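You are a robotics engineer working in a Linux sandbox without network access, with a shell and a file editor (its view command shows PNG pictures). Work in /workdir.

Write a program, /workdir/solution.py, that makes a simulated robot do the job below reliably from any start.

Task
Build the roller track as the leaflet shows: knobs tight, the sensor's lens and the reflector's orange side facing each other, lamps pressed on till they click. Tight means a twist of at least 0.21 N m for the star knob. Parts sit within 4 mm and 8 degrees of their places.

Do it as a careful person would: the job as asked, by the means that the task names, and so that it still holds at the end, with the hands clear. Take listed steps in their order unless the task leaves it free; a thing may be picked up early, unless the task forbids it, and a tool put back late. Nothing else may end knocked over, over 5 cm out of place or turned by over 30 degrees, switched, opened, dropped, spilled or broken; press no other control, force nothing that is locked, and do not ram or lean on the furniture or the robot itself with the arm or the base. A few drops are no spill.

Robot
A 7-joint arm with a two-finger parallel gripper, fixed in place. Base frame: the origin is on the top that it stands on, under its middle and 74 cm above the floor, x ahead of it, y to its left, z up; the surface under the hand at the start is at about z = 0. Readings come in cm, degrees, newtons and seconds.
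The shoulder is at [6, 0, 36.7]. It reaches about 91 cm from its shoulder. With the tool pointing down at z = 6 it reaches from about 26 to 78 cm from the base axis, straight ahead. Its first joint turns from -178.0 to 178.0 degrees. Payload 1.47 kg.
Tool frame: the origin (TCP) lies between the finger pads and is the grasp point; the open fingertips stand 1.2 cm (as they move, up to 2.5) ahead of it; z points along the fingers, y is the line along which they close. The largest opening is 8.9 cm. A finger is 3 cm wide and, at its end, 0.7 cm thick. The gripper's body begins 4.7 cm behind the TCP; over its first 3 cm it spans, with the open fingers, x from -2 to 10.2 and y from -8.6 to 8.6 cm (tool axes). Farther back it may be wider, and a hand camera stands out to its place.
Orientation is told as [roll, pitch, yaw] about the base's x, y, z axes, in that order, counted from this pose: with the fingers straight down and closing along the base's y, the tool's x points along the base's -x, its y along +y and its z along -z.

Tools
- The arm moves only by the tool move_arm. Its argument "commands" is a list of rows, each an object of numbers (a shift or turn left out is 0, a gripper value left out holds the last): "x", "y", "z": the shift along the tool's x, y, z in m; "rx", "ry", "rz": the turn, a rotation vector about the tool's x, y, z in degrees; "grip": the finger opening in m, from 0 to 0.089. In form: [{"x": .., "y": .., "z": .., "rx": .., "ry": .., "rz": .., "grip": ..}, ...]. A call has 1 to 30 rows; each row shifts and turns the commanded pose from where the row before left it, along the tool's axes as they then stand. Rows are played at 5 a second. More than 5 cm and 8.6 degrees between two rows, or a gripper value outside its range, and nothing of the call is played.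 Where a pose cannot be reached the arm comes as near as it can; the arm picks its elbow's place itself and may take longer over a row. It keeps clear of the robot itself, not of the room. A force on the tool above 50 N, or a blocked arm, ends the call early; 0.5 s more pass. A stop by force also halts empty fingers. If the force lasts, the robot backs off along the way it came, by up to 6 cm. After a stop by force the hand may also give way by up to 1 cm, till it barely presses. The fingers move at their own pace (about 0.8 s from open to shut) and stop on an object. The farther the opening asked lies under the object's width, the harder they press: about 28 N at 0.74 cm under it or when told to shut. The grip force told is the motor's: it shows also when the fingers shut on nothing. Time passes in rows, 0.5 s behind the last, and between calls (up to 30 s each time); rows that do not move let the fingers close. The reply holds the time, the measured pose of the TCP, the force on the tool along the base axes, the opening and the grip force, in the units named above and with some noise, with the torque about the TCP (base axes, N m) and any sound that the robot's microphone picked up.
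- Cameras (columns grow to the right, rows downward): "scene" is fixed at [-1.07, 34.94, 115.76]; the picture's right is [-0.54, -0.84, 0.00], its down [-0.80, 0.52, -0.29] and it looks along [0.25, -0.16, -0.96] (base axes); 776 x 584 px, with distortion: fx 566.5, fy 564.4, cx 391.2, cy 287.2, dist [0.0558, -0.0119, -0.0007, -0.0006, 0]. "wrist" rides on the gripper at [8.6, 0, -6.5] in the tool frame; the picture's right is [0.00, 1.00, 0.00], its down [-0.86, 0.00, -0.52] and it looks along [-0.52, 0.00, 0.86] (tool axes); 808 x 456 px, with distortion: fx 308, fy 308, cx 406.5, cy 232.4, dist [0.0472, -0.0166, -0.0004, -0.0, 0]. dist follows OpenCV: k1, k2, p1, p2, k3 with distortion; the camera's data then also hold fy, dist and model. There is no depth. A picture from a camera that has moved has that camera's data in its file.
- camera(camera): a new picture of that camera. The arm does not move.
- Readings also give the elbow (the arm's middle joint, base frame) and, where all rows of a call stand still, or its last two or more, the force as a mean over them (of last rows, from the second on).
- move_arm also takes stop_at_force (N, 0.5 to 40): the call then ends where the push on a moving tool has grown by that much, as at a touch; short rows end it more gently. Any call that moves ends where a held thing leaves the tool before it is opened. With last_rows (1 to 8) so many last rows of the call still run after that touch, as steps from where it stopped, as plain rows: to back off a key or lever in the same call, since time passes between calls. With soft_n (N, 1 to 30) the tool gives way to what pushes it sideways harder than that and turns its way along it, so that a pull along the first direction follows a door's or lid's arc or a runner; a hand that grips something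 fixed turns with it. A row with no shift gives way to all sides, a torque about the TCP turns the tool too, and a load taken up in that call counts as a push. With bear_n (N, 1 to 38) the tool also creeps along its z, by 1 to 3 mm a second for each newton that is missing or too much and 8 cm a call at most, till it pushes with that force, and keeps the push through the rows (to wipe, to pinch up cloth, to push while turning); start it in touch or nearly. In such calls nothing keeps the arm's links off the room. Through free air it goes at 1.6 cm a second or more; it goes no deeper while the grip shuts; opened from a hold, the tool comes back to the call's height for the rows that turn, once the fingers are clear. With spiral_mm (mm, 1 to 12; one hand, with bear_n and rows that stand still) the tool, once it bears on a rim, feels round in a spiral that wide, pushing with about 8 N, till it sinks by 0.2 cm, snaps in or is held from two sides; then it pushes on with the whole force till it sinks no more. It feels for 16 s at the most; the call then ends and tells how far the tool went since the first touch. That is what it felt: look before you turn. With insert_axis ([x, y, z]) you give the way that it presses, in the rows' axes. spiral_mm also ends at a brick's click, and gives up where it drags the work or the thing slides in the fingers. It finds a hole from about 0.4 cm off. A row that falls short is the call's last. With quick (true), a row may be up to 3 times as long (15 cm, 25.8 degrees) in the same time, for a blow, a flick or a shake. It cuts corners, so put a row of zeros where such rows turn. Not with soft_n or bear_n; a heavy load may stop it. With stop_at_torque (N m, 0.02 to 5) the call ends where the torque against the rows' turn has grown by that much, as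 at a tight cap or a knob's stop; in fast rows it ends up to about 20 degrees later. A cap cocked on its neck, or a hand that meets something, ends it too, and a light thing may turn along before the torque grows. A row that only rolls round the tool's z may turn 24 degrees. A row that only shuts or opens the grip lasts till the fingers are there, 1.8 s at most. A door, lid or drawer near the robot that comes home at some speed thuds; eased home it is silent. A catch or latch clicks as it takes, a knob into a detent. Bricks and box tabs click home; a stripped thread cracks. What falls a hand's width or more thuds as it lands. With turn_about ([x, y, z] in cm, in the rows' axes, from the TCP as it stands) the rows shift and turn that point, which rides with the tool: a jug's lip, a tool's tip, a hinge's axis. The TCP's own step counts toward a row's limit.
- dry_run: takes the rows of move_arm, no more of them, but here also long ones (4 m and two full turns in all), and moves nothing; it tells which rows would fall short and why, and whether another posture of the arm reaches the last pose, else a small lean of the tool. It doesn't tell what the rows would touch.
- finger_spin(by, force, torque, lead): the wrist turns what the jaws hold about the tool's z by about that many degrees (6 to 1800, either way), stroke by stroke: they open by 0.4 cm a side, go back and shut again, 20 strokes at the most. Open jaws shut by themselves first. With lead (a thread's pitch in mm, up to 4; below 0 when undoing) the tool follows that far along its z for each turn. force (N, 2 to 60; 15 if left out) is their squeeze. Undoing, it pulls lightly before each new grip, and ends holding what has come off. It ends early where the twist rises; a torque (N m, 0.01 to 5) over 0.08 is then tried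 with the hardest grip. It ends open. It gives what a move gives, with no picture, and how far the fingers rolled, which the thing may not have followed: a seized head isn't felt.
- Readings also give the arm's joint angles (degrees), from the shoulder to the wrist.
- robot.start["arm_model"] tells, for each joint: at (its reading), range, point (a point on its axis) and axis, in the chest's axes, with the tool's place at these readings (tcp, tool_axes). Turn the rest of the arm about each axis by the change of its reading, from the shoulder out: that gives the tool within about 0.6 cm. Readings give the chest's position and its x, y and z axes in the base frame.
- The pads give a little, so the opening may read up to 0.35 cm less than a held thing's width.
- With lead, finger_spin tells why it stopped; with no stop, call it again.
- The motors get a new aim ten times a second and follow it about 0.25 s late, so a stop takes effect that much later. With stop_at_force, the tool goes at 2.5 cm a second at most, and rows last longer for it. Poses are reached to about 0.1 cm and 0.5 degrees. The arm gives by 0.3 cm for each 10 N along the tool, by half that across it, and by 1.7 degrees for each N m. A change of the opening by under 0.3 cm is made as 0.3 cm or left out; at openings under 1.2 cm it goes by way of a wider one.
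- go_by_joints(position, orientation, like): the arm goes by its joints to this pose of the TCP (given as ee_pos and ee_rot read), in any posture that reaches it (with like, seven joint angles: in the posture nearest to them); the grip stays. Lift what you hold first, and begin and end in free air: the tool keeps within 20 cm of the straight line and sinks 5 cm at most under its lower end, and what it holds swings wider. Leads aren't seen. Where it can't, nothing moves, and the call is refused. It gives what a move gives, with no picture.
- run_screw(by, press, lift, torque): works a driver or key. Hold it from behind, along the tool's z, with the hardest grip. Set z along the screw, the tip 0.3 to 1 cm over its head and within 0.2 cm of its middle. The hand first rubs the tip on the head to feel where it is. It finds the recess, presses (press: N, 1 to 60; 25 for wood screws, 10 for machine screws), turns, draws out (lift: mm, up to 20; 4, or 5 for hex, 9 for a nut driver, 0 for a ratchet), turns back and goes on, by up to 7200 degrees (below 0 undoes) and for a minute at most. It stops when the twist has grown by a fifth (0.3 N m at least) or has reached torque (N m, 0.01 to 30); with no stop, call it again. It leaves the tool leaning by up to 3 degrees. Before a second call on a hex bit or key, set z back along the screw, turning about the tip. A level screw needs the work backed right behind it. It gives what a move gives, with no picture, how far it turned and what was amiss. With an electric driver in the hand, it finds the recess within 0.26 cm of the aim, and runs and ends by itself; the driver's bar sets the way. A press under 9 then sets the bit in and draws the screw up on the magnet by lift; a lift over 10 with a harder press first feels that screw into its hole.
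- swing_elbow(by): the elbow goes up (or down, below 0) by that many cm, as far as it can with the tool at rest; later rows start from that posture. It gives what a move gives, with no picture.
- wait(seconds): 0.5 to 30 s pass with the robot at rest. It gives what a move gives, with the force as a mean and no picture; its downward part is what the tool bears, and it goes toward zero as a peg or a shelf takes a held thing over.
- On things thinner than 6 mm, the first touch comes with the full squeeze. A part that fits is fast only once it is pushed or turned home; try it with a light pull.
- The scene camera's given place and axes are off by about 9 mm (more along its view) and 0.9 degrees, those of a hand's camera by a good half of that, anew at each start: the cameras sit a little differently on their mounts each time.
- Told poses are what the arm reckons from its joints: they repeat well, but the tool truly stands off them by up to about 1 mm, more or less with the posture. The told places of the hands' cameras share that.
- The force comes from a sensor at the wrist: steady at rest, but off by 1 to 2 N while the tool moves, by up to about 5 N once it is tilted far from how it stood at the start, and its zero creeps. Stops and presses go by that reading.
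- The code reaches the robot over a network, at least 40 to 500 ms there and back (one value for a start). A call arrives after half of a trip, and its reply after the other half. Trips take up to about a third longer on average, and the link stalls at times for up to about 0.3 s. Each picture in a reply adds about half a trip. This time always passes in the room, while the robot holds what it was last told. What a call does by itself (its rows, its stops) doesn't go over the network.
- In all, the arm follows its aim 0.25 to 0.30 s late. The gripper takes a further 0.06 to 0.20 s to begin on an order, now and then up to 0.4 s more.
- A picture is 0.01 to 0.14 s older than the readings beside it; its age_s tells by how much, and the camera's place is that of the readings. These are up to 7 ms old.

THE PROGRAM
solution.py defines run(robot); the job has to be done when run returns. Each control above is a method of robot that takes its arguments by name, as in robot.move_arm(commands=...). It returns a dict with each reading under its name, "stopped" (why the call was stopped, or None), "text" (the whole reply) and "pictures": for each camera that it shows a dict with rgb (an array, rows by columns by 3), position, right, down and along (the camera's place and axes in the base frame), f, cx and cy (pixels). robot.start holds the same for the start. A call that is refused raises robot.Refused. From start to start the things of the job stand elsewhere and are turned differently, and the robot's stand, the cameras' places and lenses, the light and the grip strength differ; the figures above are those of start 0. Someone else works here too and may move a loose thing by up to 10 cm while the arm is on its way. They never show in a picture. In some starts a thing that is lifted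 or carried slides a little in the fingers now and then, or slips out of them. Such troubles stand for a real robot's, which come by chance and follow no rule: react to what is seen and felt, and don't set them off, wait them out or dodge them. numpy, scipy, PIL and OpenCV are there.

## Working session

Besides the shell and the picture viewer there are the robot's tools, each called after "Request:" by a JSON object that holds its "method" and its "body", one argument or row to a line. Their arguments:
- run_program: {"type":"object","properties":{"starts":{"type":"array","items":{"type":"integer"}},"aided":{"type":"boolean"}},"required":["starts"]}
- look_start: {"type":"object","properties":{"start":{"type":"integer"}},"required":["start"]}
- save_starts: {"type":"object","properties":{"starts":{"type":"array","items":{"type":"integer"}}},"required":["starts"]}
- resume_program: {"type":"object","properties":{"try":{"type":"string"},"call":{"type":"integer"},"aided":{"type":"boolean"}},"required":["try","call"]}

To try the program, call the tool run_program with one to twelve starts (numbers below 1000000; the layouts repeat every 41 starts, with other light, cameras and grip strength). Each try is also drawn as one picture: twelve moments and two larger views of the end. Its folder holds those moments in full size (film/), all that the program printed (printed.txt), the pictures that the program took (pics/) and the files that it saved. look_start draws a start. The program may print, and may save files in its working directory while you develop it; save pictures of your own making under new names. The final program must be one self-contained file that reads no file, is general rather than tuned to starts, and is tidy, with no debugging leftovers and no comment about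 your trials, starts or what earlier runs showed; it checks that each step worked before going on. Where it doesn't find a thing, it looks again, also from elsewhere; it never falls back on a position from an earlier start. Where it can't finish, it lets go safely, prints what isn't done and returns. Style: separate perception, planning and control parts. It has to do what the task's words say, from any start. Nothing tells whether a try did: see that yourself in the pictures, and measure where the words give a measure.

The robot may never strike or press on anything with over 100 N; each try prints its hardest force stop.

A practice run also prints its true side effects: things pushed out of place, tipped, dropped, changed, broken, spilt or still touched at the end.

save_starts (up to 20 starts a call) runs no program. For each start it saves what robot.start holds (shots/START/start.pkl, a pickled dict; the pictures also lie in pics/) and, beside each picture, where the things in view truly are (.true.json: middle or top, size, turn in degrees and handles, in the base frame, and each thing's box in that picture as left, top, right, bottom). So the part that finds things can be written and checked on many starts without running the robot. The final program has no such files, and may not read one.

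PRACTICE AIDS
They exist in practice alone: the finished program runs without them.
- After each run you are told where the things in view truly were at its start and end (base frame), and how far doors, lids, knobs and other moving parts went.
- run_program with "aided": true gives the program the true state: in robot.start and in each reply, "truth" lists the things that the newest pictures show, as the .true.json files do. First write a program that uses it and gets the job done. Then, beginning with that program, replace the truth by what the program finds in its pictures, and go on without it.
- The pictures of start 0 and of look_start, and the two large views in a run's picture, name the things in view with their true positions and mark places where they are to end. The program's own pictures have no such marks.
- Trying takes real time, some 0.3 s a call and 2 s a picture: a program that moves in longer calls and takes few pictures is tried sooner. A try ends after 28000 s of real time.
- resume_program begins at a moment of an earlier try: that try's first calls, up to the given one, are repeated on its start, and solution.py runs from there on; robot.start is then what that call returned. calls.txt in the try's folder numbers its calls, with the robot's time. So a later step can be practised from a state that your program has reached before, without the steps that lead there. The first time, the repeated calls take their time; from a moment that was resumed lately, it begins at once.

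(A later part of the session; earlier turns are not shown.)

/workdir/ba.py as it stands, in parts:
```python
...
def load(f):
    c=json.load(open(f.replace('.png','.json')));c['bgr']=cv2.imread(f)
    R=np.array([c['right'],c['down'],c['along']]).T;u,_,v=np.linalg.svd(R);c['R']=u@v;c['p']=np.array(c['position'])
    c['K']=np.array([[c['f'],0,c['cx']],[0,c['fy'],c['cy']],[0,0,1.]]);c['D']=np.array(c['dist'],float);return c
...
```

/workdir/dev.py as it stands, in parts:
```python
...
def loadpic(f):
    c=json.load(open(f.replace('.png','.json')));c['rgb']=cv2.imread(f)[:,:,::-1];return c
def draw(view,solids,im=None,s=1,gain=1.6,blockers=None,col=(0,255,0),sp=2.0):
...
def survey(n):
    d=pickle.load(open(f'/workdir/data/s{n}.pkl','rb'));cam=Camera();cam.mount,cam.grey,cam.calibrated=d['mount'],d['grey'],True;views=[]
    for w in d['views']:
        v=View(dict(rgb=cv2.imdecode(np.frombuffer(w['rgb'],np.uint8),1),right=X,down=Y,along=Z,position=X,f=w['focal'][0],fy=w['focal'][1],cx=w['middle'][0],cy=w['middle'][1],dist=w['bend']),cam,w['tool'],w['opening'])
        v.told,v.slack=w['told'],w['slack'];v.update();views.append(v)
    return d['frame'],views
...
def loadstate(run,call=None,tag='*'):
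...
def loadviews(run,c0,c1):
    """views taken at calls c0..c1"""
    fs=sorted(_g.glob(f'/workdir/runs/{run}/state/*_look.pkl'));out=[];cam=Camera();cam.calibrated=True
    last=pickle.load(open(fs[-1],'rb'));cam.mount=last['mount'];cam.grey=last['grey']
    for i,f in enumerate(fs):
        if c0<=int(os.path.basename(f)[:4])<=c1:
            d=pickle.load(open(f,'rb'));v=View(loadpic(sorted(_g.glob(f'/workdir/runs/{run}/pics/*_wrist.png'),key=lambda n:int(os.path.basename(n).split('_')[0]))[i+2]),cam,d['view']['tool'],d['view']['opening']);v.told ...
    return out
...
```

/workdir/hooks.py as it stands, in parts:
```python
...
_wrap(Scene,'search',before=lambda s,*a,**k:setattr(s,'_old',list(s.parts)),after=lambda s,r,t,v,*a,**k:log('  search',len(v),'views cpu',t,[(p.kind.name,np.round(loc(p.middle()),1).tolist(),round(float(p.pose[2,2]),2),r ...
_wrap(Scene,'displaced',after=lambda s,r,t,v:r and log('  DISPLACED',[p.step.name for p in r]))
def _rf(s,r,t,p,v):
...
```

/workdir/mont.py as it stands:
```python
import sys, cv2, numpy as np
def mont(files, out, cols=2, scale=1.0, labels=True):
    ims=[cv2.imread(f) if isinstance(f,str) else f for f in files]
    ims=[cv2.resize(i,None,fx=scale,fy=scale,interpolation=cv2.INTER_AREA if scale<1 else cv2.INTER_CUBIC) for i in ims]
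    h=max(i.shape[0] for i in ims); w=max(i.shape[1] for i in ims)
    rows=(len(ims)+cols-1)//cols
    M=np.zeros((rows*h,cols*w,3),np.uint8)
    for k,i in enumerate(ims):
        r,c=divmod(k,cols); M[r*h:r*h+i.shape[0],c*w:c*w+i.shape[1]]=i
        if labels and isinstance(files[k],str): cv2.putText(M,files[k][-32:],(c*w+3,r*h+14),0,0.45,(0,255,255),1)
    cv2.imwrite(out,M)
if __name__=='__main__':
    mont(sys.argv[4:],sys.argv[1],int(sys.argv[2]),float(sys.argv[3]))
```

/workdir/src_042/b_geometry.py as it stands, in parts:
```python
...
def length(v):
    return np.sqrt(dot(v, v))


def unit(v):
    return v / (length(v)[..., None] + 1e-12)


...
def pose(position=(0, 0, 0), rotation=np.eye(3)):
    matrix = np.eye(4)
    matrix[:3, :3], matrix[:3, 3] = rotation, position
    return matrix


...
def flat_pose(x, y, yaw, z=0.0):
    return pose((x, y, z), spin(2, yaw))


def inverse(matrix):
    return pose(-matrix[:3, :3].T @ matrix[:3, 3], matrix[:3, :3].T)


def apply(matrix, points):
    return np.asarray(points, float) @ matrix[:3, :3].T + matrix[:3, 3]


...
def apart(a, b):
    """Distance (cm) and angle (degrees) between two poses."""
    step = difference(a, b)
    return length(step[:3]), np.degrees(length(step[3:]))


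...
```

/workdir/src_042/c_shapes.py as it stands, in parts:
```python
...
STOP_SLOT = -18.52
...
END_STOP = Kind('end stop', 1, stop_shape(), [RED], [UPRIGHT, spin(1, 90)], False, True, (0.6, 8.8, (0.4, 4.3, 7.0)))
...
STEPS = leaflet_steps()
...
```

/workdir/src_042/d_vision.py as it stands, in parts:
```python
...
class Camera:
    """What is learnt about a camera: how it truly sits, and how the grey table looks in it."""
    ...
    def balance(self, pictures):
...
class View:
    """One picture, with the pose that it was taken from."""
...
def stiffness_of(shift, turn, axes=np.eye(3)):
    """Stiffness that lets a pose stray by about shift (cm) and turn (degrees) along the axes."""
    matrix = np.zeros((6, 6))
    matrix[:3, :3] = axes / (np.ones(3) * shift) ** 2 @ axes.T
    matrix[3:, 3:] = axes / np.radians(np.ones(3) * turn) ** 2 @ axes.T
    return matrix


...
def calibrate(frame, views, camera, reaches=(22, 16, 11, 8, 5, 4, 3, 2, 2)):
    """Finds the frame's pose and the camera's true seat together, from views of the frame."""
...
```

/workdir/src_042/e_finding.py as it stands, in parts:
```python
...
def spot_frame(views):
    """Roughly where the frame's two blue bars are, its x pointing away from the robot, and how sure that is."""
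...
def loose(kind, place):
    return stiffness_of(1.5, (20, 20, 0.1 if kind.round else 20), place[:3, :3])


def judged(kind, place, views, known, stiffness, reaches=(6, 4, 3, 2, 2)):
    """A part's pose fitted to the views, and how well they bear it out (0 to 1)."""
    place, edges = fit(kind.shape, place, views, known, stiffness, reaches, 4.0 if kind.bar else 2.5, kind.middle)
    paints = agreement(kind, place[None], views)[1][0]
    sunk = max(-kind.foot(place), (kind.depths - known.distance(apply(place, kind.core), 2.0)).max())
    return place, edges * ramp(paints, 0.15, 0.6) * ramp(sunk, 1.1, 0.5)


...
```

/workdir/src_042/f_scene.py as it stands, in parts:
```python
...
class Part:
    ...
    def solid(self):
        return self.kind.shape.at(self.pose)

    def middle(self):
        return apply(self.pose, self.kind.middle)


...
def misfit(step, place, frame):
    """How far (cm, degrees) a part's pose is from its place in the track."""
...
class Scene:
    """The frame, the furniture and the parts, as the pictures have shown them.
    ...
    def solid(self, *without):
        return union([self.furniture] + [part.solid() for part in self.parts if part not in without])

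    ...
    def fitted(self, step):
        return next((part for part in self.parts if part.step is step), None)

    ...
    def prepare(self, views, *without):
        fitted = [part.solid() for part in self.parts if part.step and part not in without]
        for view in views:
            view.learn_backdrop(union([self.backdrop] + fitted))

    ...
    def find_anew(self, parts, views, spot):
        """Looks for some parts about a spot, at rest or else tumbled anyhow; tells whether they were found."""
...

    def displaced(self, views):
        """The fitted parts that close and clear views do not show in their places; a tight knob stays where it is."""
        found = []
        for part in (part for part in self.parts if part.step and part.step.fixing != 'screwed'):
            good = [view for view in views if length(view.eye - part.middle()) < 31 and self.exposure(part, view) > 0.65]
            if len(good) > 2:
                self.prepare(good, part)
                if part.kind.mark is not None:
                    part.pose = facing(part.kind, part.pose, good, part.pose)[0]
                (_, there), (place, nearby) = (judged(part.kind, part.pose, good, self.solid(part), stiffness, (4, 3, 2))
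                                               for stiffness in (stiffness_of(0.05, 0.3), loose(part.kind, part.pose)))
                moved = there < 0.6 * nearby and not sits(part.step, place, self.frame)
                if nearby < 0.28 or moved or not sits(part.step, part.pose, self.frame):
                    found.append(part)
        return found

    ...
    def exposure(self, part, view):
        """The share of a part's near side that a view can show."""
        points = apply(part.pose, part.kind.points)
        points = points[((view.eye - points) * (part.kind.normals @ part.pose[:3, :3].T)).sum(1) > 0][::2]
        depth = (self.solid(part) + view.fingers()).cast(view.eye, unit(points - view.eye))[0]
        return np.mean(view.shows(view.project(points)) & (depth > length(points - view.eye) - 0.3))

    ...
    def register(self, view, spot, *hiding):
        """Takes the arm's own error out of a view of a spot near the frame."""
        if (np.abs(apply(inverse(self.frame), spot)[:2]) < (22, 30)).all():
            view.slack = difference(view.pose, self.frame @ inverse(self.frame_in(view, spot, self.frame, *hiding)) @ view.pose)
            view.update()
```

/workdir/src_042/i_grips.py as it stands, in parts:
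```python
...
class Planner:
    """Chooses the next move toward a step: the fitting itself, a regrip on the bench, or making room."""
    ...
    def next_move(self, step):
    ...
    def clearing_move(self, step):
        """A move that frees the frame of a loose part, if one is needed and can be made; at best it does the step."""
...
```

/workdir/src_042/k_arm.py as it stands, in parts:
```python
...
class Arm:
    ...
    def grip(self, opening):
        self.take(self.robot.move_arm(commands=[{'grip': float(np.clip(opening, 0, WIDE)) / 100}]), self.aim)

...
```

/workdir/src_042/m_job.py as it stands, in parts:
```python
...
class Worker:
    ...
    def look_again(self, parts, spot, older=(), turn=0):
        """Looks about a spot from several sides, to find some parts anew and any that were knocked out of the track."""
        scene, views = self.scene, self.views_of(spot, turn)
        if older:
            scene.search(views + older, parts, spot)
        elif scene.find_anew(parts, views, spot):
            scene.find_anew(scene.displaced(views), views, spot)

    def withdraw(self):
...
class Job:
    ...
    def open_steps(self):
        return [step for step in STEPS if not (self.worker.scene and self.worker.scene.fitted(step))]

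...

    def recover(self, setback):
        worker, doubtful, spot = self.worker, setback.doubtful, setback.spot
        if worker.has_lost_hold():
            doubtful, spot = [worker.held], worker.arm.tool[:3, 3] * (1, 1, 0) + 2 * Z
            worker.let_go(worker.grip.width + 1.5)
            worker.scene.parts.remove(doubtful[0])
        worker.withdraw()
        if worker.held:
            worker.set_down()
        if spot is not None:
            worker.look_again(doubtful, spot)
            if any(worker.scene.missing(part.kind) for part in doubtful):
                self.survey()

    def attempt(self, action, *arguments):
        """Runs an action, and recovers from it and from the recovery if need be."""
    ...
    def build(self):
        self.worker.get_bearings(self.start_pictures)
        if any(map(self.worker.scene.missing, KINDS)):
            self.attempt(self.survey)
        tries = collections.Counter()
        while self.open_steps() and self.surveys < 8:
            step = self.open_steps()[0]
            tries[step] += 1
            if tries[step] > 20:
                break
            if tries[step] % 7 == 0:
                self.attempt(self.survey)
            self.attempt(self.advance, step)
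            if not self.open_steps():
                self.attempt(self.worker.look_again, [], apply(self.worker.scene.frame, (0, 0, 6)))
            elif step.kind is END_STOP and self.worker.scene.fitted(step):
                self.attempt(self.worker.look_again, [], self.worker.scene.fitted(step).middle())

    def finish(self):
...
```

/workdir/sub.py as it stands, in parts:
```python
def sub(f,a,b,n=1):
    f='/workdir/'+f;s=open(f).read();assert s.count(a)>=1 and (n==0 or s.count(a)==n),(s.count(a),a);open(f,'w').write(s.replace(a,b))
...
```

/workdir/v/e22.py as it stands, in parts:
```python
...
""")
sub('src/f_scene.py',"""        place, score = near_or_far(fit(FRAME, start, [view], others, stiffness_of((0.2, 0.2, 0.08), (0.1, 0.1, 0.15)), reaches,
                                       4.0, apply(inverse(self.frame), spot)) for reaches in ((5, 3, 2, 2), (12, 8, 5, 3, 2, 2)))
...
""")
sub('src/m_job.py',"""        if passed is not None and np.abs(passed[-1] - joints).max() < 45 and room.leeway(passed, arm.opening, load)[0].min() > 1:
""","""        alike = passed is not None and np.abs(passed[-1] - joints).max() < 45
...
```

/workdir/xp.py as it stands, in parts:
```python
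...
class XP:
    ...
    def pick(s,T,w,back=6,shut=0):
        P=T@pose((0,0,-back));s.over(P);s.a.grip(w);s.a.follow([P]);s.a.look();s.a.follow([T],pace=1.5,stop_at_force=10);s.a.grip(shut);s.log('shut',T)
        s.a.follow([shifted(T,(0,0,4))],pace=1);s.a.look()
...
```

```bash
cd /workdir && cat > v/t45.py <<'E'
from dev import *
import glob
run='043_start75'
d,sc=loadstate(run,390,'advance')
part=next(p for p in sc.parts if p.kind is END_STOP)
views=loadviews(run,373,390)
ims=[]
for v in views:
    sc.register(v,part.middle())
    print(v.call,length(v.eye-part.middle()).round(1),round(sc.exposure(part,v),2))
    im=draw(v,[part.solid()],blockers=sc.solid(part));ims.append(im)
cv2.imwrite('v/a.png',np.vstack([np.hstack(ims[i:i+2]) for i in (0,2)]))
good=[v for v in views[1:] if length(v.eye-part.middle())<31 and sc.exposure(part,v)>.65]
sc.prepare(views,part)
print(len(good))
for vs,name in ((views[:1],'single'),(views[1:],'all'),(good,'good')):
  for dy in (-1.4,-.7,0,.7,1.4):
    st=part.pose@pose((0,dy,0))
    out=[]
    for stiff,re_ in ((stiffness_of(.05,.3),(4,3,2)),(loose(END_STOP,st),(4,3,2)),(loose(END_STOP,st),(12,8,5,3,2,2))):
        P,s=judged(END_STOP,st,vs,sc.solid(part),stiff,re_);out.append((np.round(apply(inverse(sc.frame),P[:3,3]),2).tolist(),round(apart(P,part.pose)[1],1),round(s,2)))
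    print(name,dy,out)
E
./py v/t45.py
```

```text
373 21.8 1.0
380 40.2 0.92
383 25.2 0.92
385 25.2 0.91
390 32.2 0.94
2
single -1.4 [([1.4, -18.69, 6.5], np.float64(0.0), np.float64(0.48)), ([1.38, -18.68, 7.01], np.float64(3.9), np.float64(0.18)), ([1.36, -18.68, 7.02], np.float64(4.2), np.float64(0.18))]
single -0.7 [([0.7, -18.69, 6.5], np.float64(0.0), np.float64(0.82)), ([0.8, -18.68, 7.02], np.float64(4.2), np.float64(0.48)), ([0.8, -18.68, 7.04], np.float64(4.4), np.float64(0.47))]
single 0 [([-0.0, -18.68, 6.5], np.float64(0.0), np.float64(0.77)), ([-0.04, -18.68, 6.98], np.float64(6.5), np.float64(0.78)), ([-0.06, -18.68, 6.99], np.float64(6.5), np.float64(0.79))]
single 0.7 [([-0.7, -18.68, 6.5], np.float64(0.0), np.float64(0.75)), ([-0.74, -18.68, 6.93], np.float64(6.6), np.float64(0.72)), ([-0.85, -18.68, 6.95], np.float64(5.0), np.float64(0.71))]
single 1.4 [([-1.4, -18.68, 6.5], np.float64(0.0), np.float64(0.42)), ([-1.45, -18.68, 6.89], np.float64(6.1), np.float64(0.45)), ([-1.46, -18.68, 6.89], np.float64(6.1), np.float64(0.47))]
all -1.4 [([1.4, -18.73, 6.5], np.float64(0.2), np.float64(0.11)), ([1.48, -18.74, 6.5], np.float64(1.5), np.float64(0.04)), ([1.47, -18.59, 6.62], np.float64(5.2), np.float64(0.13))]
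all -0.7 [([0.7, -18.73, 6.5], np.float64(0.2), np.float64(0.2)), ([0.75, -18.74, 6.5], np.float64(1.7), np.float64(0.2)), ([0.64, -18.59, 6.65], np.float64(5.3), np.float64(0.2))]
all 0 [([0.0, -18.73, 6.5], np.float64(0.2), np.float64(0.19)), ([0.09, -18.75, 6.5], np.float64(1.7), np.float64(0.2)), ([0.1, -18.59, 6.64], np.float64(5.9), np.float64(0.2))]
all 0.7 [([-0.7, -18.73, 6.5], np.float64(0.2), np.float64(0.18)), ([-0.26, -18.75, 6.58], np.float64(0.5), np.float64(0.19)), ([-0.39, -18.59, 6.66], np.float64(6.3), np.float64(0.19))]
all 1.4 [([-1.4, -18.73, 6.5], np.float64(0.2), np.float64(0.09)), ([-1.12, -18.75, 6.56], np.float64(1.4), np.float64(0.06)), ([-1.06, -18.6, 6.75], np.float64(2.7), np.float64(0.07))]
good -1.4 [([1.4, -18.69, 6.5], np.float64(0.0), np.float64(0.07)), ([1.45, -18.56, 6.18], np.float64(2.5), np.float64(0.11)), ([1.41, -18.63, 6.52], np.float64(6.2), np.float64(0.05))]
good -0.7 [([0.7, -18.69, 6.5], np.float64(0.0), np.float64(0.12)), ([0.89, -18.57, 6.19], np.float64(2.6), np.float64(0.1)), ([0.69, -18.54, 6.37], np.float64(6.8), np.float64(0.17))]
good 0 [([0.0, -18.68, 6.5], np.float64(0.0), np.float64(0.1)), ([0.27, -18.62, 6.19], np.float64(4.3), np.float64(0.16)), ([0.12, -18.59, 6.47], np.float64(8.4), np.float64(0.14))]
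good 0.7 [([-0.7, -18.68, 6.5], np.float64(0.0), np.float64(0.09)), ([-1.06, -18.77, 6.48], np.float64(3.8), np.float64(0.07)), ([-0.68, -18.66, 6.45], np.float64(8.0), np.float64(0.09))]
good 1.4 [([-1.4, -18.67, 6.5], np.float64(0.0), np.float64(0.05)), ([-1.57, -18.79, 6.47], np.float64(3.8), np.float64(0.05)), ([-1.51, -18.44, 6.13], np.float64(6.7), np.float64(0.07))]
```

View /workdir/v/a.png

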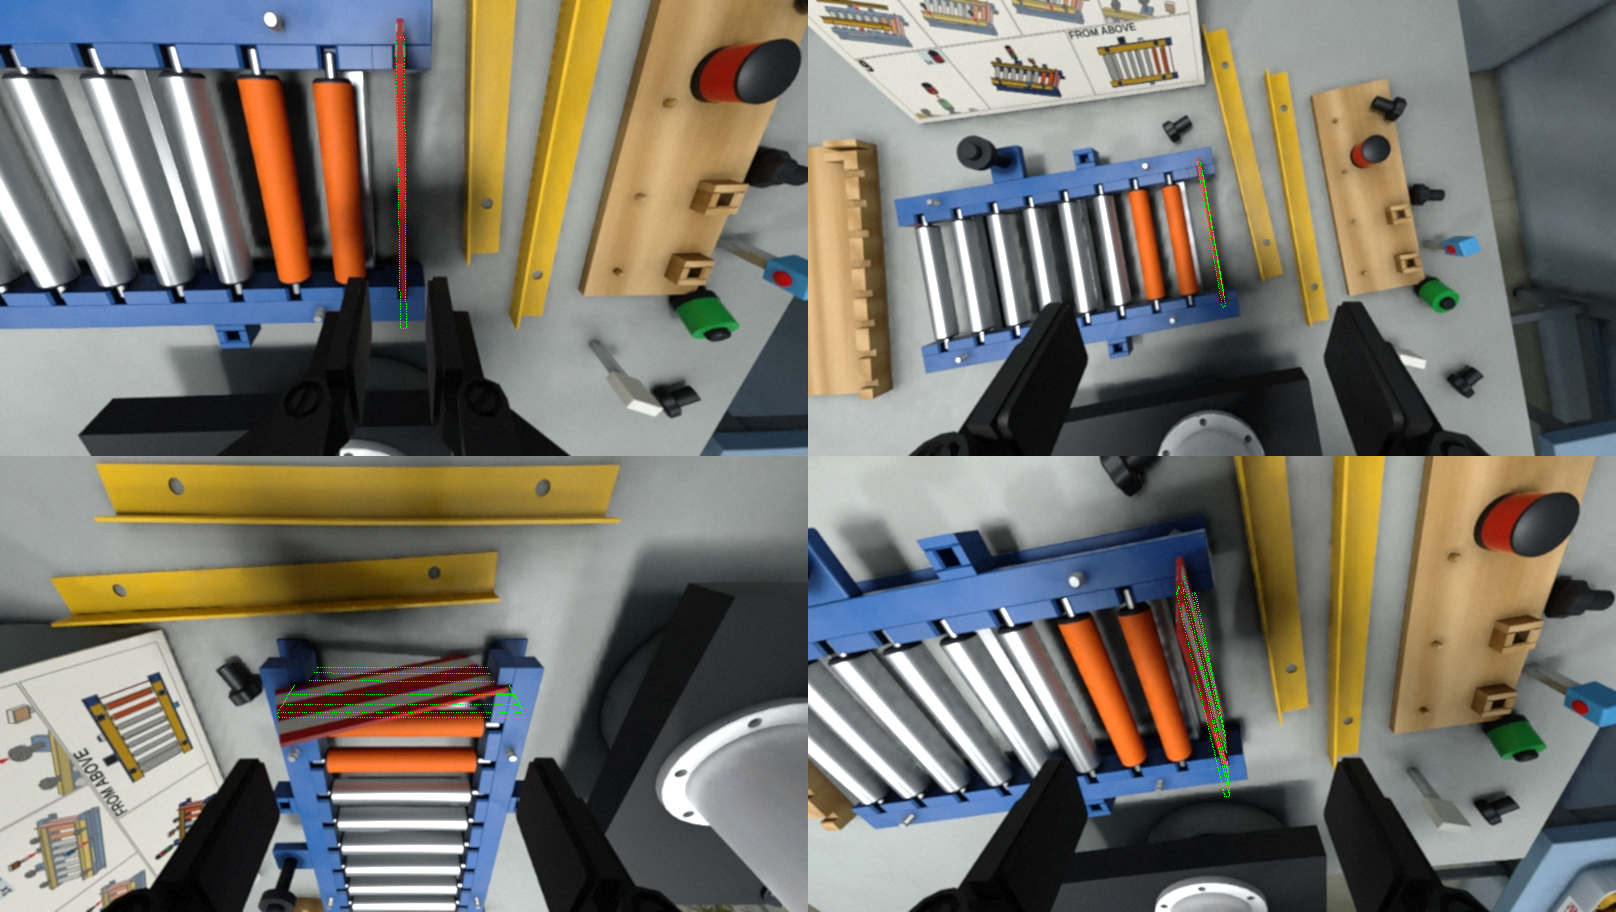

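```bash
cd /workdir && grep -n "def viewing_postures" -A32 src/h_routes.py; head -12 runs/042_start30/calls.txt | cut -c1-160; cat runs/042_start30/pics/020_wrist.json | tr -d ' \n' | cut -c1-600; echo; cat v/all.sh; nproc
```

```text
178:def viewing_postures(spot, seat, room, start, turn=0):
179-    """Postures from which the hand's camera sees a spot from above and from all sides that it can."""
180-    outward, found = heading(spot - SHOULDER) + turn, []
181-    sides = [[(outward + side + more, tilt) for more, tilt in ((0, 0), (-25, 0), (25, 0), (0, 12))] for side in (-80, 0, 80)]
182-    above = [(outward + more, tilt) for tilt in (31, 18) for more in (0, -50, 50)]
183-    behind = [(outward + more, tilt) for tilt in (58, 48) for more in (0, -30, 30)]
184-    for choices in [above, *sides, behind]:
185-        for distance, (yaw, tilt) in itertools.product((25, 32, 40), choices):
186-            axes = pointing(yaw, tilt)
187-            tool = pose(spot - axes @ (seat[:3, 3] + seat[:3, 2] * distance), axes)
188-            if room.swept([tool], np.r_[finger_skin(WIDE, 1.2), PALM_SKIN], 4.0)[0] > 3.5:
189-                joints, effort = posture(tool, found[-1] if found else start)
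190-                if effort < 7 and joints[3] < (154 if abs(joints[4]) > 120 else 160) and room.limb_gaps(joints[None])[0] > 3:
191-                    found.append(joints)
192-                    break
193-    return found
1 0.2 s camera
2 1.6 s move_arm
3 3.6 s go_by_joints
4 6.7 s go_by_joints
5 9.7 s go_by_joints
6 10.1 s camera
7 12.6 s go_by_joints
8 12.9 s camera
9 14.7 s go_by_joints
10 15.0 s camera
11 16.8 s go_by_joints
12 17.1 s camera

cd /workdir; S=$1; shift; L=${@:-$(seq 0 29)}; A=""; B=""; i=0; for n in $L; do if [ $((i%2)) = 0 ]; then A="$A $n"; else B="$B $n"; fi; i=$((i+1)); done
./py $S $A > v/o1 2>&1 & ./py $S $B > v/o2 2>&1; wait; cat v/o1 v/o2
2
cat: runs/042_start30/pics/020_wrist.json: No such file or directory
```

```bash
cd /workdir && cat > v/t46.py <<'E'
from dev import *
import glob
seat=loadstate('043_start75',390,'advance')[0]['seat']
def pics(run): return sorted(glob.glob(f'runs/{run}/pics/*_wrist.png'),key=lambda n:int(os.path.basename(n).split('_')[0]))
def mk(f,cam):
    v=View(loadpic(f),cam,opening=8.87);v.tool=v.told@inverse(seat);return v
for run in sys.argv[1:]:
    fs=pics(run);cam=Camera();vs=[mk(f,cam) for f in fs[2:18]];cam.balance([v.rgb for v in vs[:12]])
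    frame,_=spot_frame(vs[:12]);frame,s=calibrate(frame,vs,cam)
    sc=Scene(frame)
    for st in STEPS[:9]:
        p=Part(st.kind,frame@st.place,1);p.step=st;sc.parts.append(p)
    part=sc.parts[-1];groups=[];last=-5
    for i,f in enumerate(fs):
        c=json.load(open(f.replace('.png','.json')));e,a=np.array(c['position']),unit(np.array(c['along']));d=part.middle()-e
        if i>18 and length(np.cross(a,d))<0.6 and min(abs(d@a-k) for k in (25,32,40))<0.7:
            if i!=last+1: groups.append([])
            groups[-1].append(f);last=i
    for g in groups:
        views=[mk(f,cam) for f in g]
        for v in views: sc.register(v,part.middle())
        info=[(int(length(v.eye-part.middle())),round(float(sc.exposure(part,v)),2),round(abs(float(unit(v.eye-part.middle())@part.pose[:3,0])),1)) for v in views]
        out=[]
        for reach in (31,42):
            good=[v for v in views if length(v.eye-part.middle())<reach and sc.exposure(part,v)>.65]
            if good:
                sc.prepare(good,part)
                (_,there),(place,nearby)=(judged(END_STOP,part.pose,good,sc.solid(part),k,(4,3,2)) for k in (stiffness_of(.05,.3),loose(END_STOP,part.pose)))
                out.append((len(good),round(float(there),2),round(float(nearby),2),np.round(misfit(part.step,place,frame),2).tolist()))
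        print(run,round(s,2),info,out,flush=True)
E
time bash v/all.sh v/t46.py 042_start30 042_start31 042_start32 042_start33 042_start34 042_start35 042_start36 042_start37 042_start38 042_start39 042_start40 042_start168 043_start71 043_start75 043_start78
```

```text
042_start30 0.81 [(39, 1.0, 0.0), (24, 0.93, 0.5), (24, 0.91, 0.2), (24, 0.91, 0.3)] [(3, 0.77, 0.77, [0.04, 0.16]), (4, 0.65, 0.65, [0.04, 0.18])]
042_start32 0.83 [(40, 1.0, 0.0), (25, 0.92, 0.5), (25, 0.91, 0.2), (25, 0.91, 0.3)] [(3, 0.75, 0.78, [0.13, 0.05]), (4, 0.65, 0.67, [0.13, 0.06])]
042_start34 0.83 [(39, 1.0, 0.0), (31, 0.92, 0.5), (24, 0.95, 0.1), (31, 0.92, 0.5)] [(1, 0.19, 0.87, [0.37, 4.64]), (4, 0.67, 0.67, [0.21, 0.35])]
042_start36 0.82 [(25, 1.0, 0.0), (25, 0.92, 0.5), (25, 0.91, 0.2), (32, 0.94, 0.4)] [(3, 0.29, 0.29, [0.17, 2.46]), (4, 0.22, 0.23, [0.2, 2.33])]
042_start36 0.82 [(25, 1.0, 0.0), (25, 0.92, 0.5), (25, 0.91, 0.2), (32, 0.94, 0.4)] [(3, 0.78, 0.76, [0.25, 0.88]), (4, 0.79, 0.79, [0.21, 0.61])]
042_start38 0.82 [(25, 1.0, 0.0), (25, 0.92, 0.5), (25, 0.91, 0.2), (25, 0.91, 0.3)] [(4, 0.79, 0.78, [0.07, 0.14]), (4, 0.79, 0.78, [0.07, 0.14])]
042_start40 0.81 [(24, 0.94, 0.2), (31, 0.92, 0.5), (24, 0.96, 0.0), (31, 0.92, 0.5)] [(2, 0.58, 0.64, [0.29, 0.36]), (4, 0.77, 0.81, [0.27, 0.12])]
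043_start71 0.81 [(40, 1.0, 0.0), (25, 0.92, 0.5), (25, 0.91, 0.2), (25, 0.91, 0.3)] [(3, 0.07, 0.09, [0.09, 3.21]), (4, 0.17, 0.19, [0.14, 3.64])]
043_start71 0.81 [(25, 1.0, 0.0), (25, 0.92, 0.5), (25, 0.91, 0.2), (25, 0.91, 0.3)] [(4, 0.8, 0.8, [0.08, 0.41]), (4, 0.8, 0.8, [0.08, 0.41])]
043_start78 0.82 [(24, 1.0, 0.0), (24, 0.92, 0.5), (24, 0.91, 0.2), (31, 0.91, 0.4)] [(3, 0.7, 0.71, [0.19, 0.47]), (4, 0.69, 0.7, [0.19, 0.51])]
042_start31 0.83 [(25, 1.0, 0.0), (25, 0.92, 0.5), (25, 0.91, 0.2), (32, 0.94, 0.4)] [(3, 0.71, 0.7, [0.11, 0.55]), (4, 0.76, 0.76, [0.11, 0.11])]
042_start33 0.83 [(25, 1.0, 0.0), (25, 0.93, 0.5), (25, 0.91, 0.2), (25, 0.94, 0.4)] [(4, 0.75, 0.76, [0.09, 0.18]), (4, 0.75, 0.76, [0.09, 0.18])]
042_start35 0.83 [(25, 1.0, 0.0), (25, 0.94, 0.5), (24, 0.91, 0.3), (25, 0.94, 0.4)] [(4, 0.22, 0.12, [0.07, 3.56]), (4, 0.22, 0.12, [0.07, 3.56])]
042_start35 0.83 [(32, 0.92, 0.2), (25, 0.93, 0.5), (25, 0.91, 0.3), (25, 0.94, 0.4)] [(3, 0.86, 0.9, [0.18, 0.3]), (4, 0.84, 0.88, [0.19, 0.35])]
042_start37 0.82 [(39, 1.0, 0.0), (24, 0.92, 0.5), (24, 0.91, 0.2), (24, 0.91, 0.3)] [(3, 0.84, 0.86, [0.16, 0.41]), (4, 0.69, 0.7, [0.17, 0.41])]
042_start39 0.83 [(26, 0.94, 0.2), (33, 0.92, 0.5), (26, 0.86, 0.0), (33, 0.92, 0.5)] [(2, 0.65, 0.67, [0.05, 0.19]), (4, 0.83, 0.82, [0.07, 0.2])]
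042_start168 0.85 [(32, 0.92, 0.2), (25, 0.93, 0.5), (25, 0.91, 0.2), (25, 0.94, 0.4)] [(3, 0.93, 0.93, [0.09, 0.15]), (4, 0.88, 0.87, [0.09, 0.13])]
043_start75 0.81 [(40, 1.0, 0.0), (25, 0.92, 0.5), (25, 0.91, 0.1), (32, 0.92, 0.5)] [(2, 0.1, 0.11, [0.22, 2.97]), (4, 0.17, 0.13, [0.2, 1.64])]
real	0m33.402s
user	0m59.023s
sys	0m0.373s
```

```bash
cd /workdir && cat > v/t47.py <<'E'
from dev import *
import glob
def pics(run): return sorted(glob.glob(f'runs/{run}/pics/*_wrist.png'),key=lambda n:int(os.path.basename(n).split('_')[0]))
rows=[]
for run in ('042_start35','042_start36'):
    fs=pics(run);P=apply(flat_pose(32.5,9,0),(0,STOP_SLOT,6.5));hits=[]
    for i,f in enumerate(fs):
        c=json.load(open(f.replace('.png','.json')));e,a=np.array(c['position']),unit(np.array(c['along']));d=P-e
        if i>18 and length(np.cross(a,d))<0.8 and min(abs(d@a-k) for k in (25,32,40))<0.8: hits.append(i)
    print(run,[os.path.basename(fs[i])[:4] for i in hits])
    sel=[hits[0]-5,hits[0]-4,hits[0]-3,hits[0]-2,hits[0]-1,hits[1],hits[3],hits[5]]
    ims=[]
    for i in sel:
        im=cv2.convertScaleAbs(cv2.imread(fs[i]),alpha=1.4);im=cv2.resize(im[:,104:704],(400,304));cv2.putText(im,os.path.basename(fs[i])[:4],(5,20),0,.6,(0,255,0),2);ims.append(im)
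    rows+= [np.hstack(ims[:4]),np.hstack(ims[4:])]
cv2.imwrite('v/a.png',np.vstack(rows))
E
./py v/t47.py; cat runs/042_start35/printed.txt runs/042_start36/printed.txt
```

```text
042_start35 []
The roller track is built.
Looking again: the reflector is not where it was.
The roller track is built.Traceback (most recent call last):
  File "/workdir/v/t47.py", line 11, in <module>
    sel=[hits[0]-5,hits[0]-4,hits[0]-3,hits[0]-2,hits[0]-1,hits[1],hits[3],hits[5]]
         ~~~~^^^
IndexError: list index out of range
```

View /workdir/v/a.png

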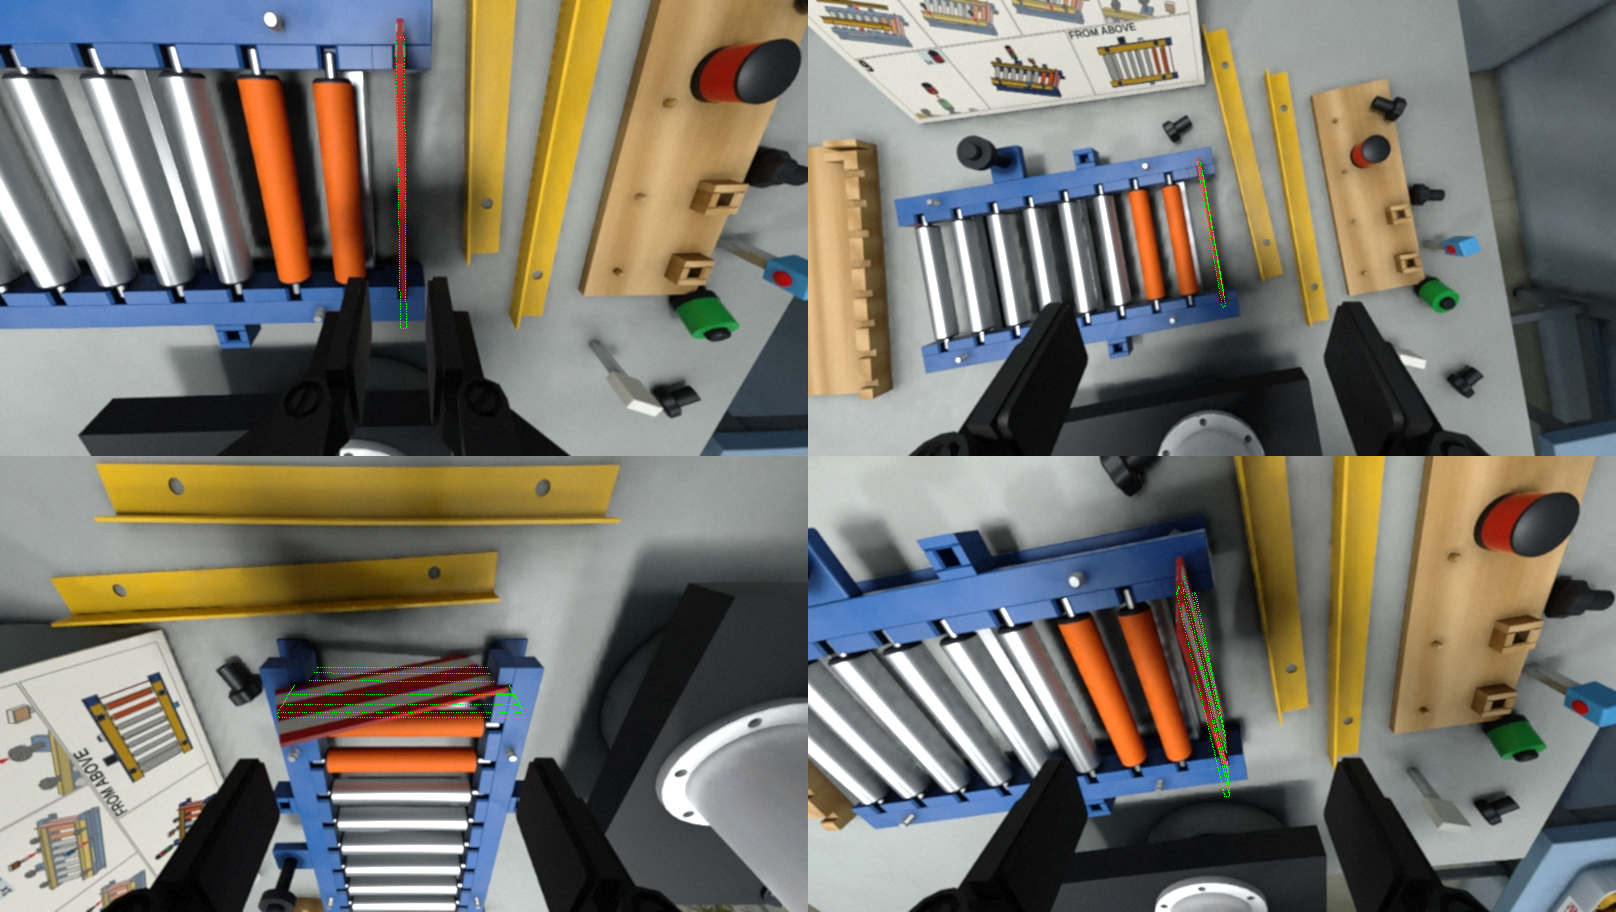

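```bash
cd /workdir && cat > v/t47.py <<'E'
from dev import *
import glob
seat=loadstate('043_start75',390,'advance')[0]['seat']
def pics(run): return sorted(glob.glob(f'runs/{run}/pics/*_wrist.png'),key=lambda n:int(os.path.basename(n).split('_')[0]))
def mk(f,cam):
    v=View(loadpic(f),cam,opening=8.87);v.tool=v.told@inverse(seat);return v
rows=[]
for run in ('042_start35','042_start36'):
    fs=pics(run);cam=Camera();vs=[mk(f,cam) for f in fs[2:18]];cam.balance([v.rgb for v in vs[:12]])
    frame,_=spot_frame(vs[:12]);frame,s=calibrate(frame,vs,cam)
    P=apply(frame,(0,STOP_SLOT,6.5));hits=[]
    for i,f in enumerate(fs):
        c=json.load(open(f.replace('.png','.json')));e,a=np.array(c['position']),unit(np.array(c['along']));d=P-e
        if i>18 and length(np.cross(a,d))<0.8 and min(abs(d@a-k) for k in (25,32,40))<0.8: hits.append(i)
    print(run,frame[:3,3],[os.path.basename(fs[i])[:4] for i in hits])
    sel=[hits[0]-5,hits[0]-4,hits[0]-3,hits[0]-2,hits[0]-1,hits[1],hits[3],hits[5]]
    ims=[]
    for i in sel:
        im=cv2.convertScaleAbs(cv2.imread(fs[i]),alpha=1.4);im=cv2.resize(im[:,104:704],(400,304));cv2.putText(im,os.path.basename(fs[i])[:4],(5,20),0,.6,(0,255,0),2);ims.append(im)
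    rows+= [np.hstack(ims[:4]),np.hstack(ims[4:])]
cv2.imwrite('v/b.png',np.vstack(rows))
E
./py v/t47.py
```

```text
042_start35 [32.33  3.95  0.01] ['314_', '316_', '318_', '322_', '344_', '346_', '348_', '350_']
042_start36 [32.48  8.98 -0.  ] ['289_', '291_', '293_', '298_', '325_', '327_', '329_', '335_']
```

View /workdir/v/b.png

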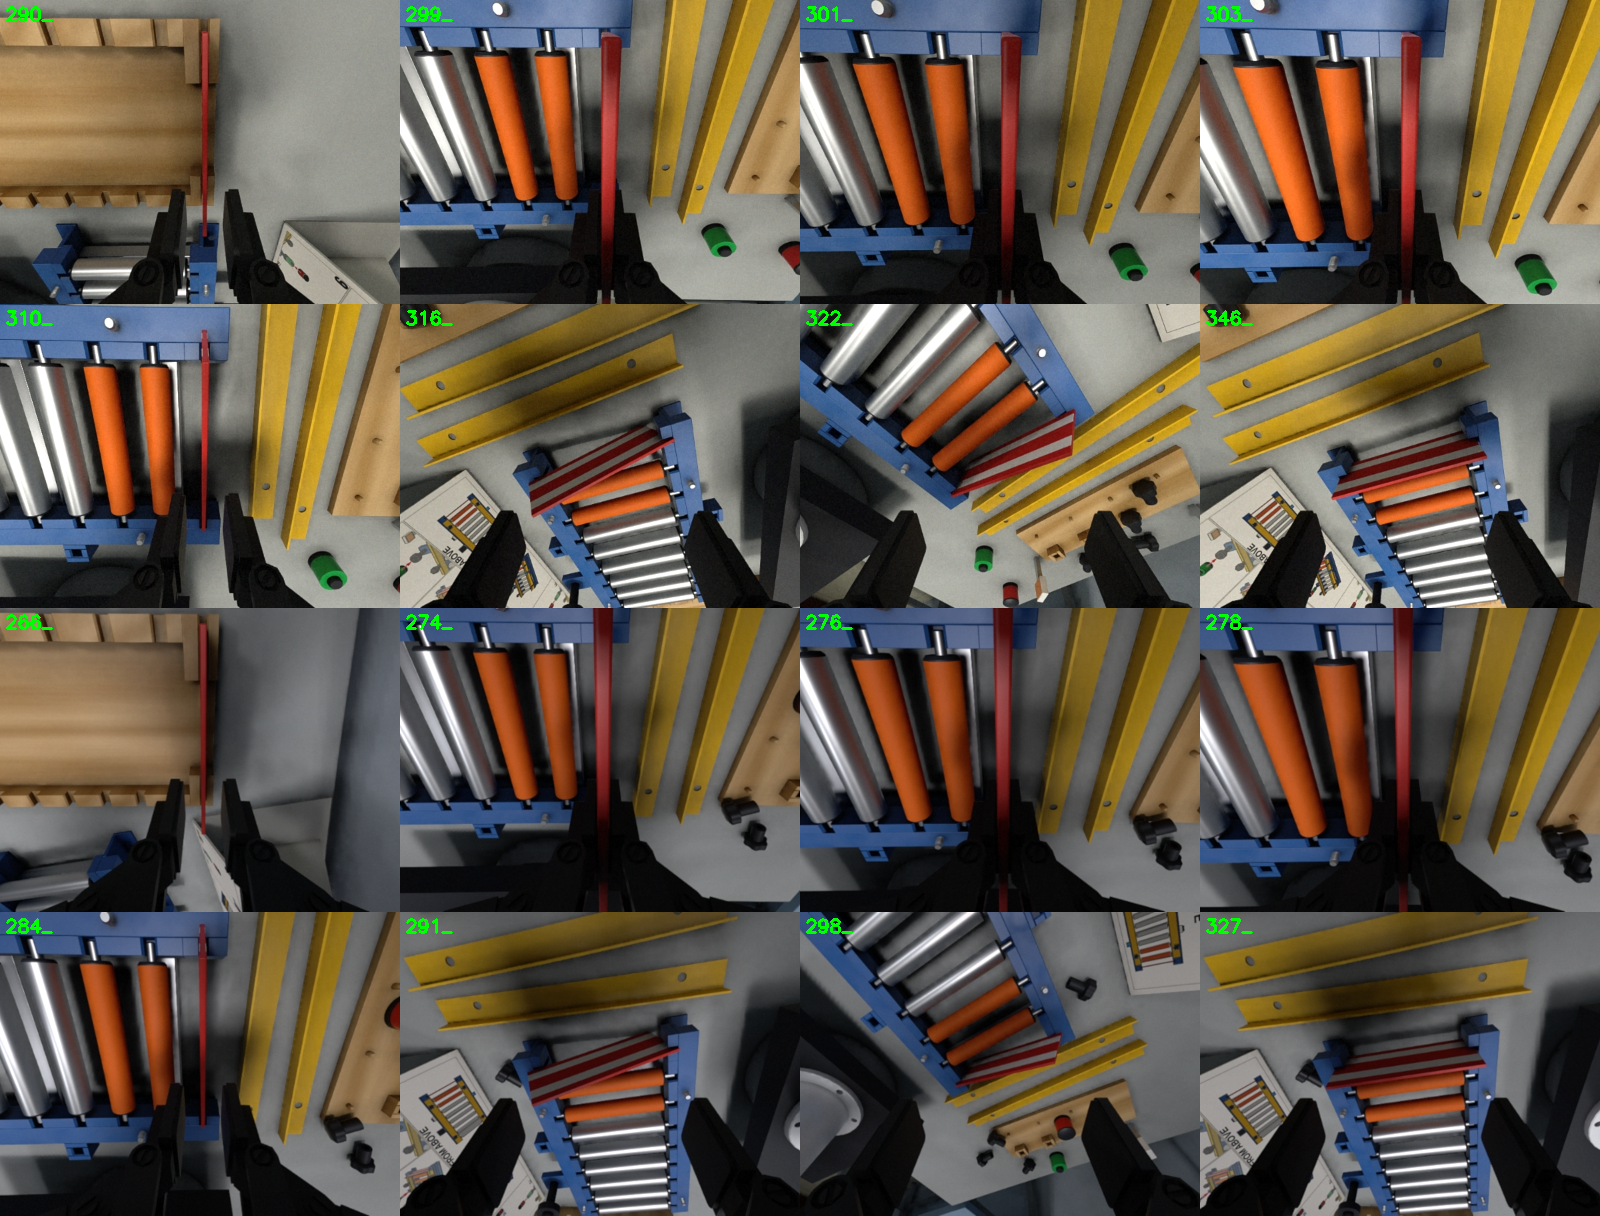

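```bash
cd /workdir && cat > v/e23.py <<'E'
from sub import *
sub('src/f_scene.py','''    def displaced(self, views):
        """The fitted parts that close and clear views do not show in their places; a tight knob stays where it is."""
        found = []
        for part in (part for part in self.parts if part.step and part.step.fixing != 'screwed'):
            good = [view for view in views if length(view.eye - part.middle()) < 31 and self.exposure(part, view) > 0.65]
            if len(good) > 2:
''','''    def displaced(self, views, spot):
        """The fitted parts that clear views do not show in their places; a tight knob stays where it is.

        A part is judged where three close views show it. The one at the very spot in view is always judged, and strictly.
        """
        found = []
        for part in (part for part in self.parts if part.step and part.step.fixing != 'screwed'):
            reach, fewest, least = (45, 1, 0.42) if length(part.middle() - spot) < 0.1 else (31, 3, 0.28)
            good = [view for view in views if length(view.eye - part.middle()) < reach and self.exposure(part, view) > 0.65]
            if len(good) >= fewest:
''')
sub('src/f_scene.py','if nearby < 0.28 or moved','if nearby < least or moved')
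sub('src/m_job.py','''            scene.find_anew(scene.displaced(views), views, spot)
''','''            displaced = scene.displaced(views, spot)
            for part in displaced:
                print(f'Looking again: the {part.kind.name} is not seen in its place.')
            scene.find_anew(displaced, views, spot)
''')
sub('src/m_job.py','''            if not self.open_steps():
                self.attempt(self.worker.look_again, [], apply(self.worker.scene.frame, (0, 0, 6)))
            elif step.kind is END_STOP and self.worker.scene.fitted(step):
                self.attempt(self.worker.look_again, [], self.worker.scene.fitted(step).middle())
''','''            self.attempt(self.inspect, step)
''')
sub('src/m_job.py','''    def recover(self, setback):
''','''    def inspect(self, step):
        """Looks the finished track over, and the end stop once it is put in: seen edge on, it may have tilted unnoticed."""
        worker, part = self.worker, self.worker.scene.fitted(step)
        if not self.open_steps():
            worker.look_again([], apply(worker.scene.frame, (0, 0, 6)))
        elif step.kind is END_STOP and part and part.handled:
            try:
                worker.look_again([], part.middle())
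            except Setback:
                worker.look_again([], part.middle(), turn=25)

    def recover(self, setback):
''')
E
cat sub.py | head -20; PYTHONPATH=.:$PYTHONPATH python3 v/e23.py && sed -i "s/_wrap(Scene,'displaced',after=lambda s,r,t,v:/_wrap(Scene,'displaced',after=lambda s,r,t,v,*a:/" hooks.py && python3 build.py && python3 v/lint.py; diff final_042.py solution.py; head -6 dev.py
```

```text
def sub(f,a,b,n=1):
    f='/workdir/'+f;s=open(f).read();assert s.count(a)>=1 and (n==0 or s.count(a)==n),(s.count(a),a);open(f,'w').write(s.replace(a,b))
def block(f,a,b,new):
    """replace from start marker a up to (not including) marker b"""
    f='/workdir/'+f;s=open(f).read();i=s.index(a);j=s.index(b,i+1) if b else len(s);open(f,'w').write(s[:i]+new+s[j:])
dups []
unused ['run']
attrs never read set()
long [] lines 2773
1348,1349c1348,1352
<     def displaced(self, views):
<         """The fitted parts that close and clear views do not show in their places; a tight knob stays where it is."""
---
>     def displaced(self, views, spot):
>         """The fitted parts that clear views do not show in their places; a tight knob stays where it is.
> 
>         A part is judged where three close views show it. The one at the very spot in view is always judged, and strictly.
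>         """
1352,1353c1355,1357
<             good = [view for view in views if length(view.eye - part.middle()) < 31 and self.exposure(part, view) > 0.65]
<             if len(good) > 2:
---
>             reach, fewest, least = (45, 1, 0.42) if length(part.middle() - spot) < 0.1 else (31, 3, 0.28)
>             good = [view for view in views if length(view.eye - part.middle()) < reach and self.exposure(part, view) > 0.65]
>             if len(good) >= fewest:
1360c1364
<                 if nearby < 0.28 or moved or not sits(part.step, part.pose, self.frame):
---
>                 if nearby < least or moved or not sits(part.step, part.pose, self.frame):
2442c2446,2449
<             scene.find_anew(scene.displaced(views), views, spot)
---
>             displaced = scene.displaced(views, spot)
>             for part in displaced:
>                 print(f'Looking again: the {part.kind.name} is not seen in its place.')
>             scene.find_anew(displaced, views, spot)
2694a2702,2712
>     def inspect(self, step):
>         """Looks the finished track over, and the end stop once it is put in: seen edge on, it may have tilted unnoticed."""
>         worker, part = self.worker, self.worker.scene.fitted(step)
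>         if not self.open_steps():
>             worker.look_again([], apply(worker.scene.frame, (0, 0, 6)))
>         elif step.kind is END_STOP and part and part.handled:
>             try:
>                 worker.look_again([], part.middle())
>             except Setback:
>                 worker.look_again([], part.middle(), turn=25)
> 
2732,2735c2750
<             if not self.open_steps():
<                 self.attempt(self.worker.look_again, [], apply(self.worker.scene.frame, (0, 0, 6)))
<             elif step.kind is END_STOP and self.worker.scene.fitted(step):
<                 self.attempt(self.worker.look_again, [], self.worker.scene.fitted(step).middle())
---
>             self.attempt(self.inspect, step)
"""dev helpers: from dev import * gives all of src"""
import glob as _g, pickle, json, sys, os, time
for _f in sorted(_g.glob('/workdir/src/*.py')):
    exec(compile(open(_f).read(),_f,'exec'),globals())
from mont import mont
np.set_printoptions(precision=2,suppress=True,linewidth=170)
```

```bash
cd /workdir && python3 - <<'E'
s=open('v/t46.py').read()
i=s.index('        info=[')
s=s[:i]+'''        print(run,[p.step.name for p in sc.displaced(views,part.middle())],flush=True)
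'''
open('v/t48.py','w').write(s)
E
bash v/all.sh v/t48.py 042_start30 042_start31 042_start32 042_start33 042_start34 042_start35 042_start36 042_start37 042_start38 042_start39 042_start40 042_start168 043_start71 043_start75 043_start78 | sort
cat > v/t49.py <<'E'
from dev import *
run='043_start75'
d,sc=loadstate(run,390,'advance')
part=next(p for p in sc.parts if p.kind is END_STOP)
views=loadviews(run,380,390);spot=part.middle()
for v in views: sc.register(v,spot)
bad=sc.displaced(views,spot);print([p.kind.name for p in bad])
print(sc.find_anew(bad,views,spot))
p=next(p for p in sc.parts if p.kind is END_STOP);print(apply(inverse(sc.frame),p.middle()),p.pose[2,2],p.score)
pl=Planner(sc);m=pl.clearing_move(STEPS[8]) or pl.next_move(STEPS[8]);print(m.step and m.step.name,m.pick.cost,m.drop.cost,m.grip.cost)
E
./py v/t49.py
```

```text
042_start168 []
042_start30 []
042_start31 []
042_start32 []
042_start33 []
042_start34 []
042_start35 ['end stop']
042_start35 []
042_start36 ['end stop']
042_start36 []
042_start37 []
042_start38 []
042_start39 []
042_start40 []
043_start71 ['end stop']
043_start71 []
043_start75 ['end stop']
043_start78 []
['end stop']
True
[  0.7  -18.69   6.61] 0.9247490561931603 0.7261743001514473
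end stop 0.7770365847978604 0.4307754086721028 0.3013784206370759
```

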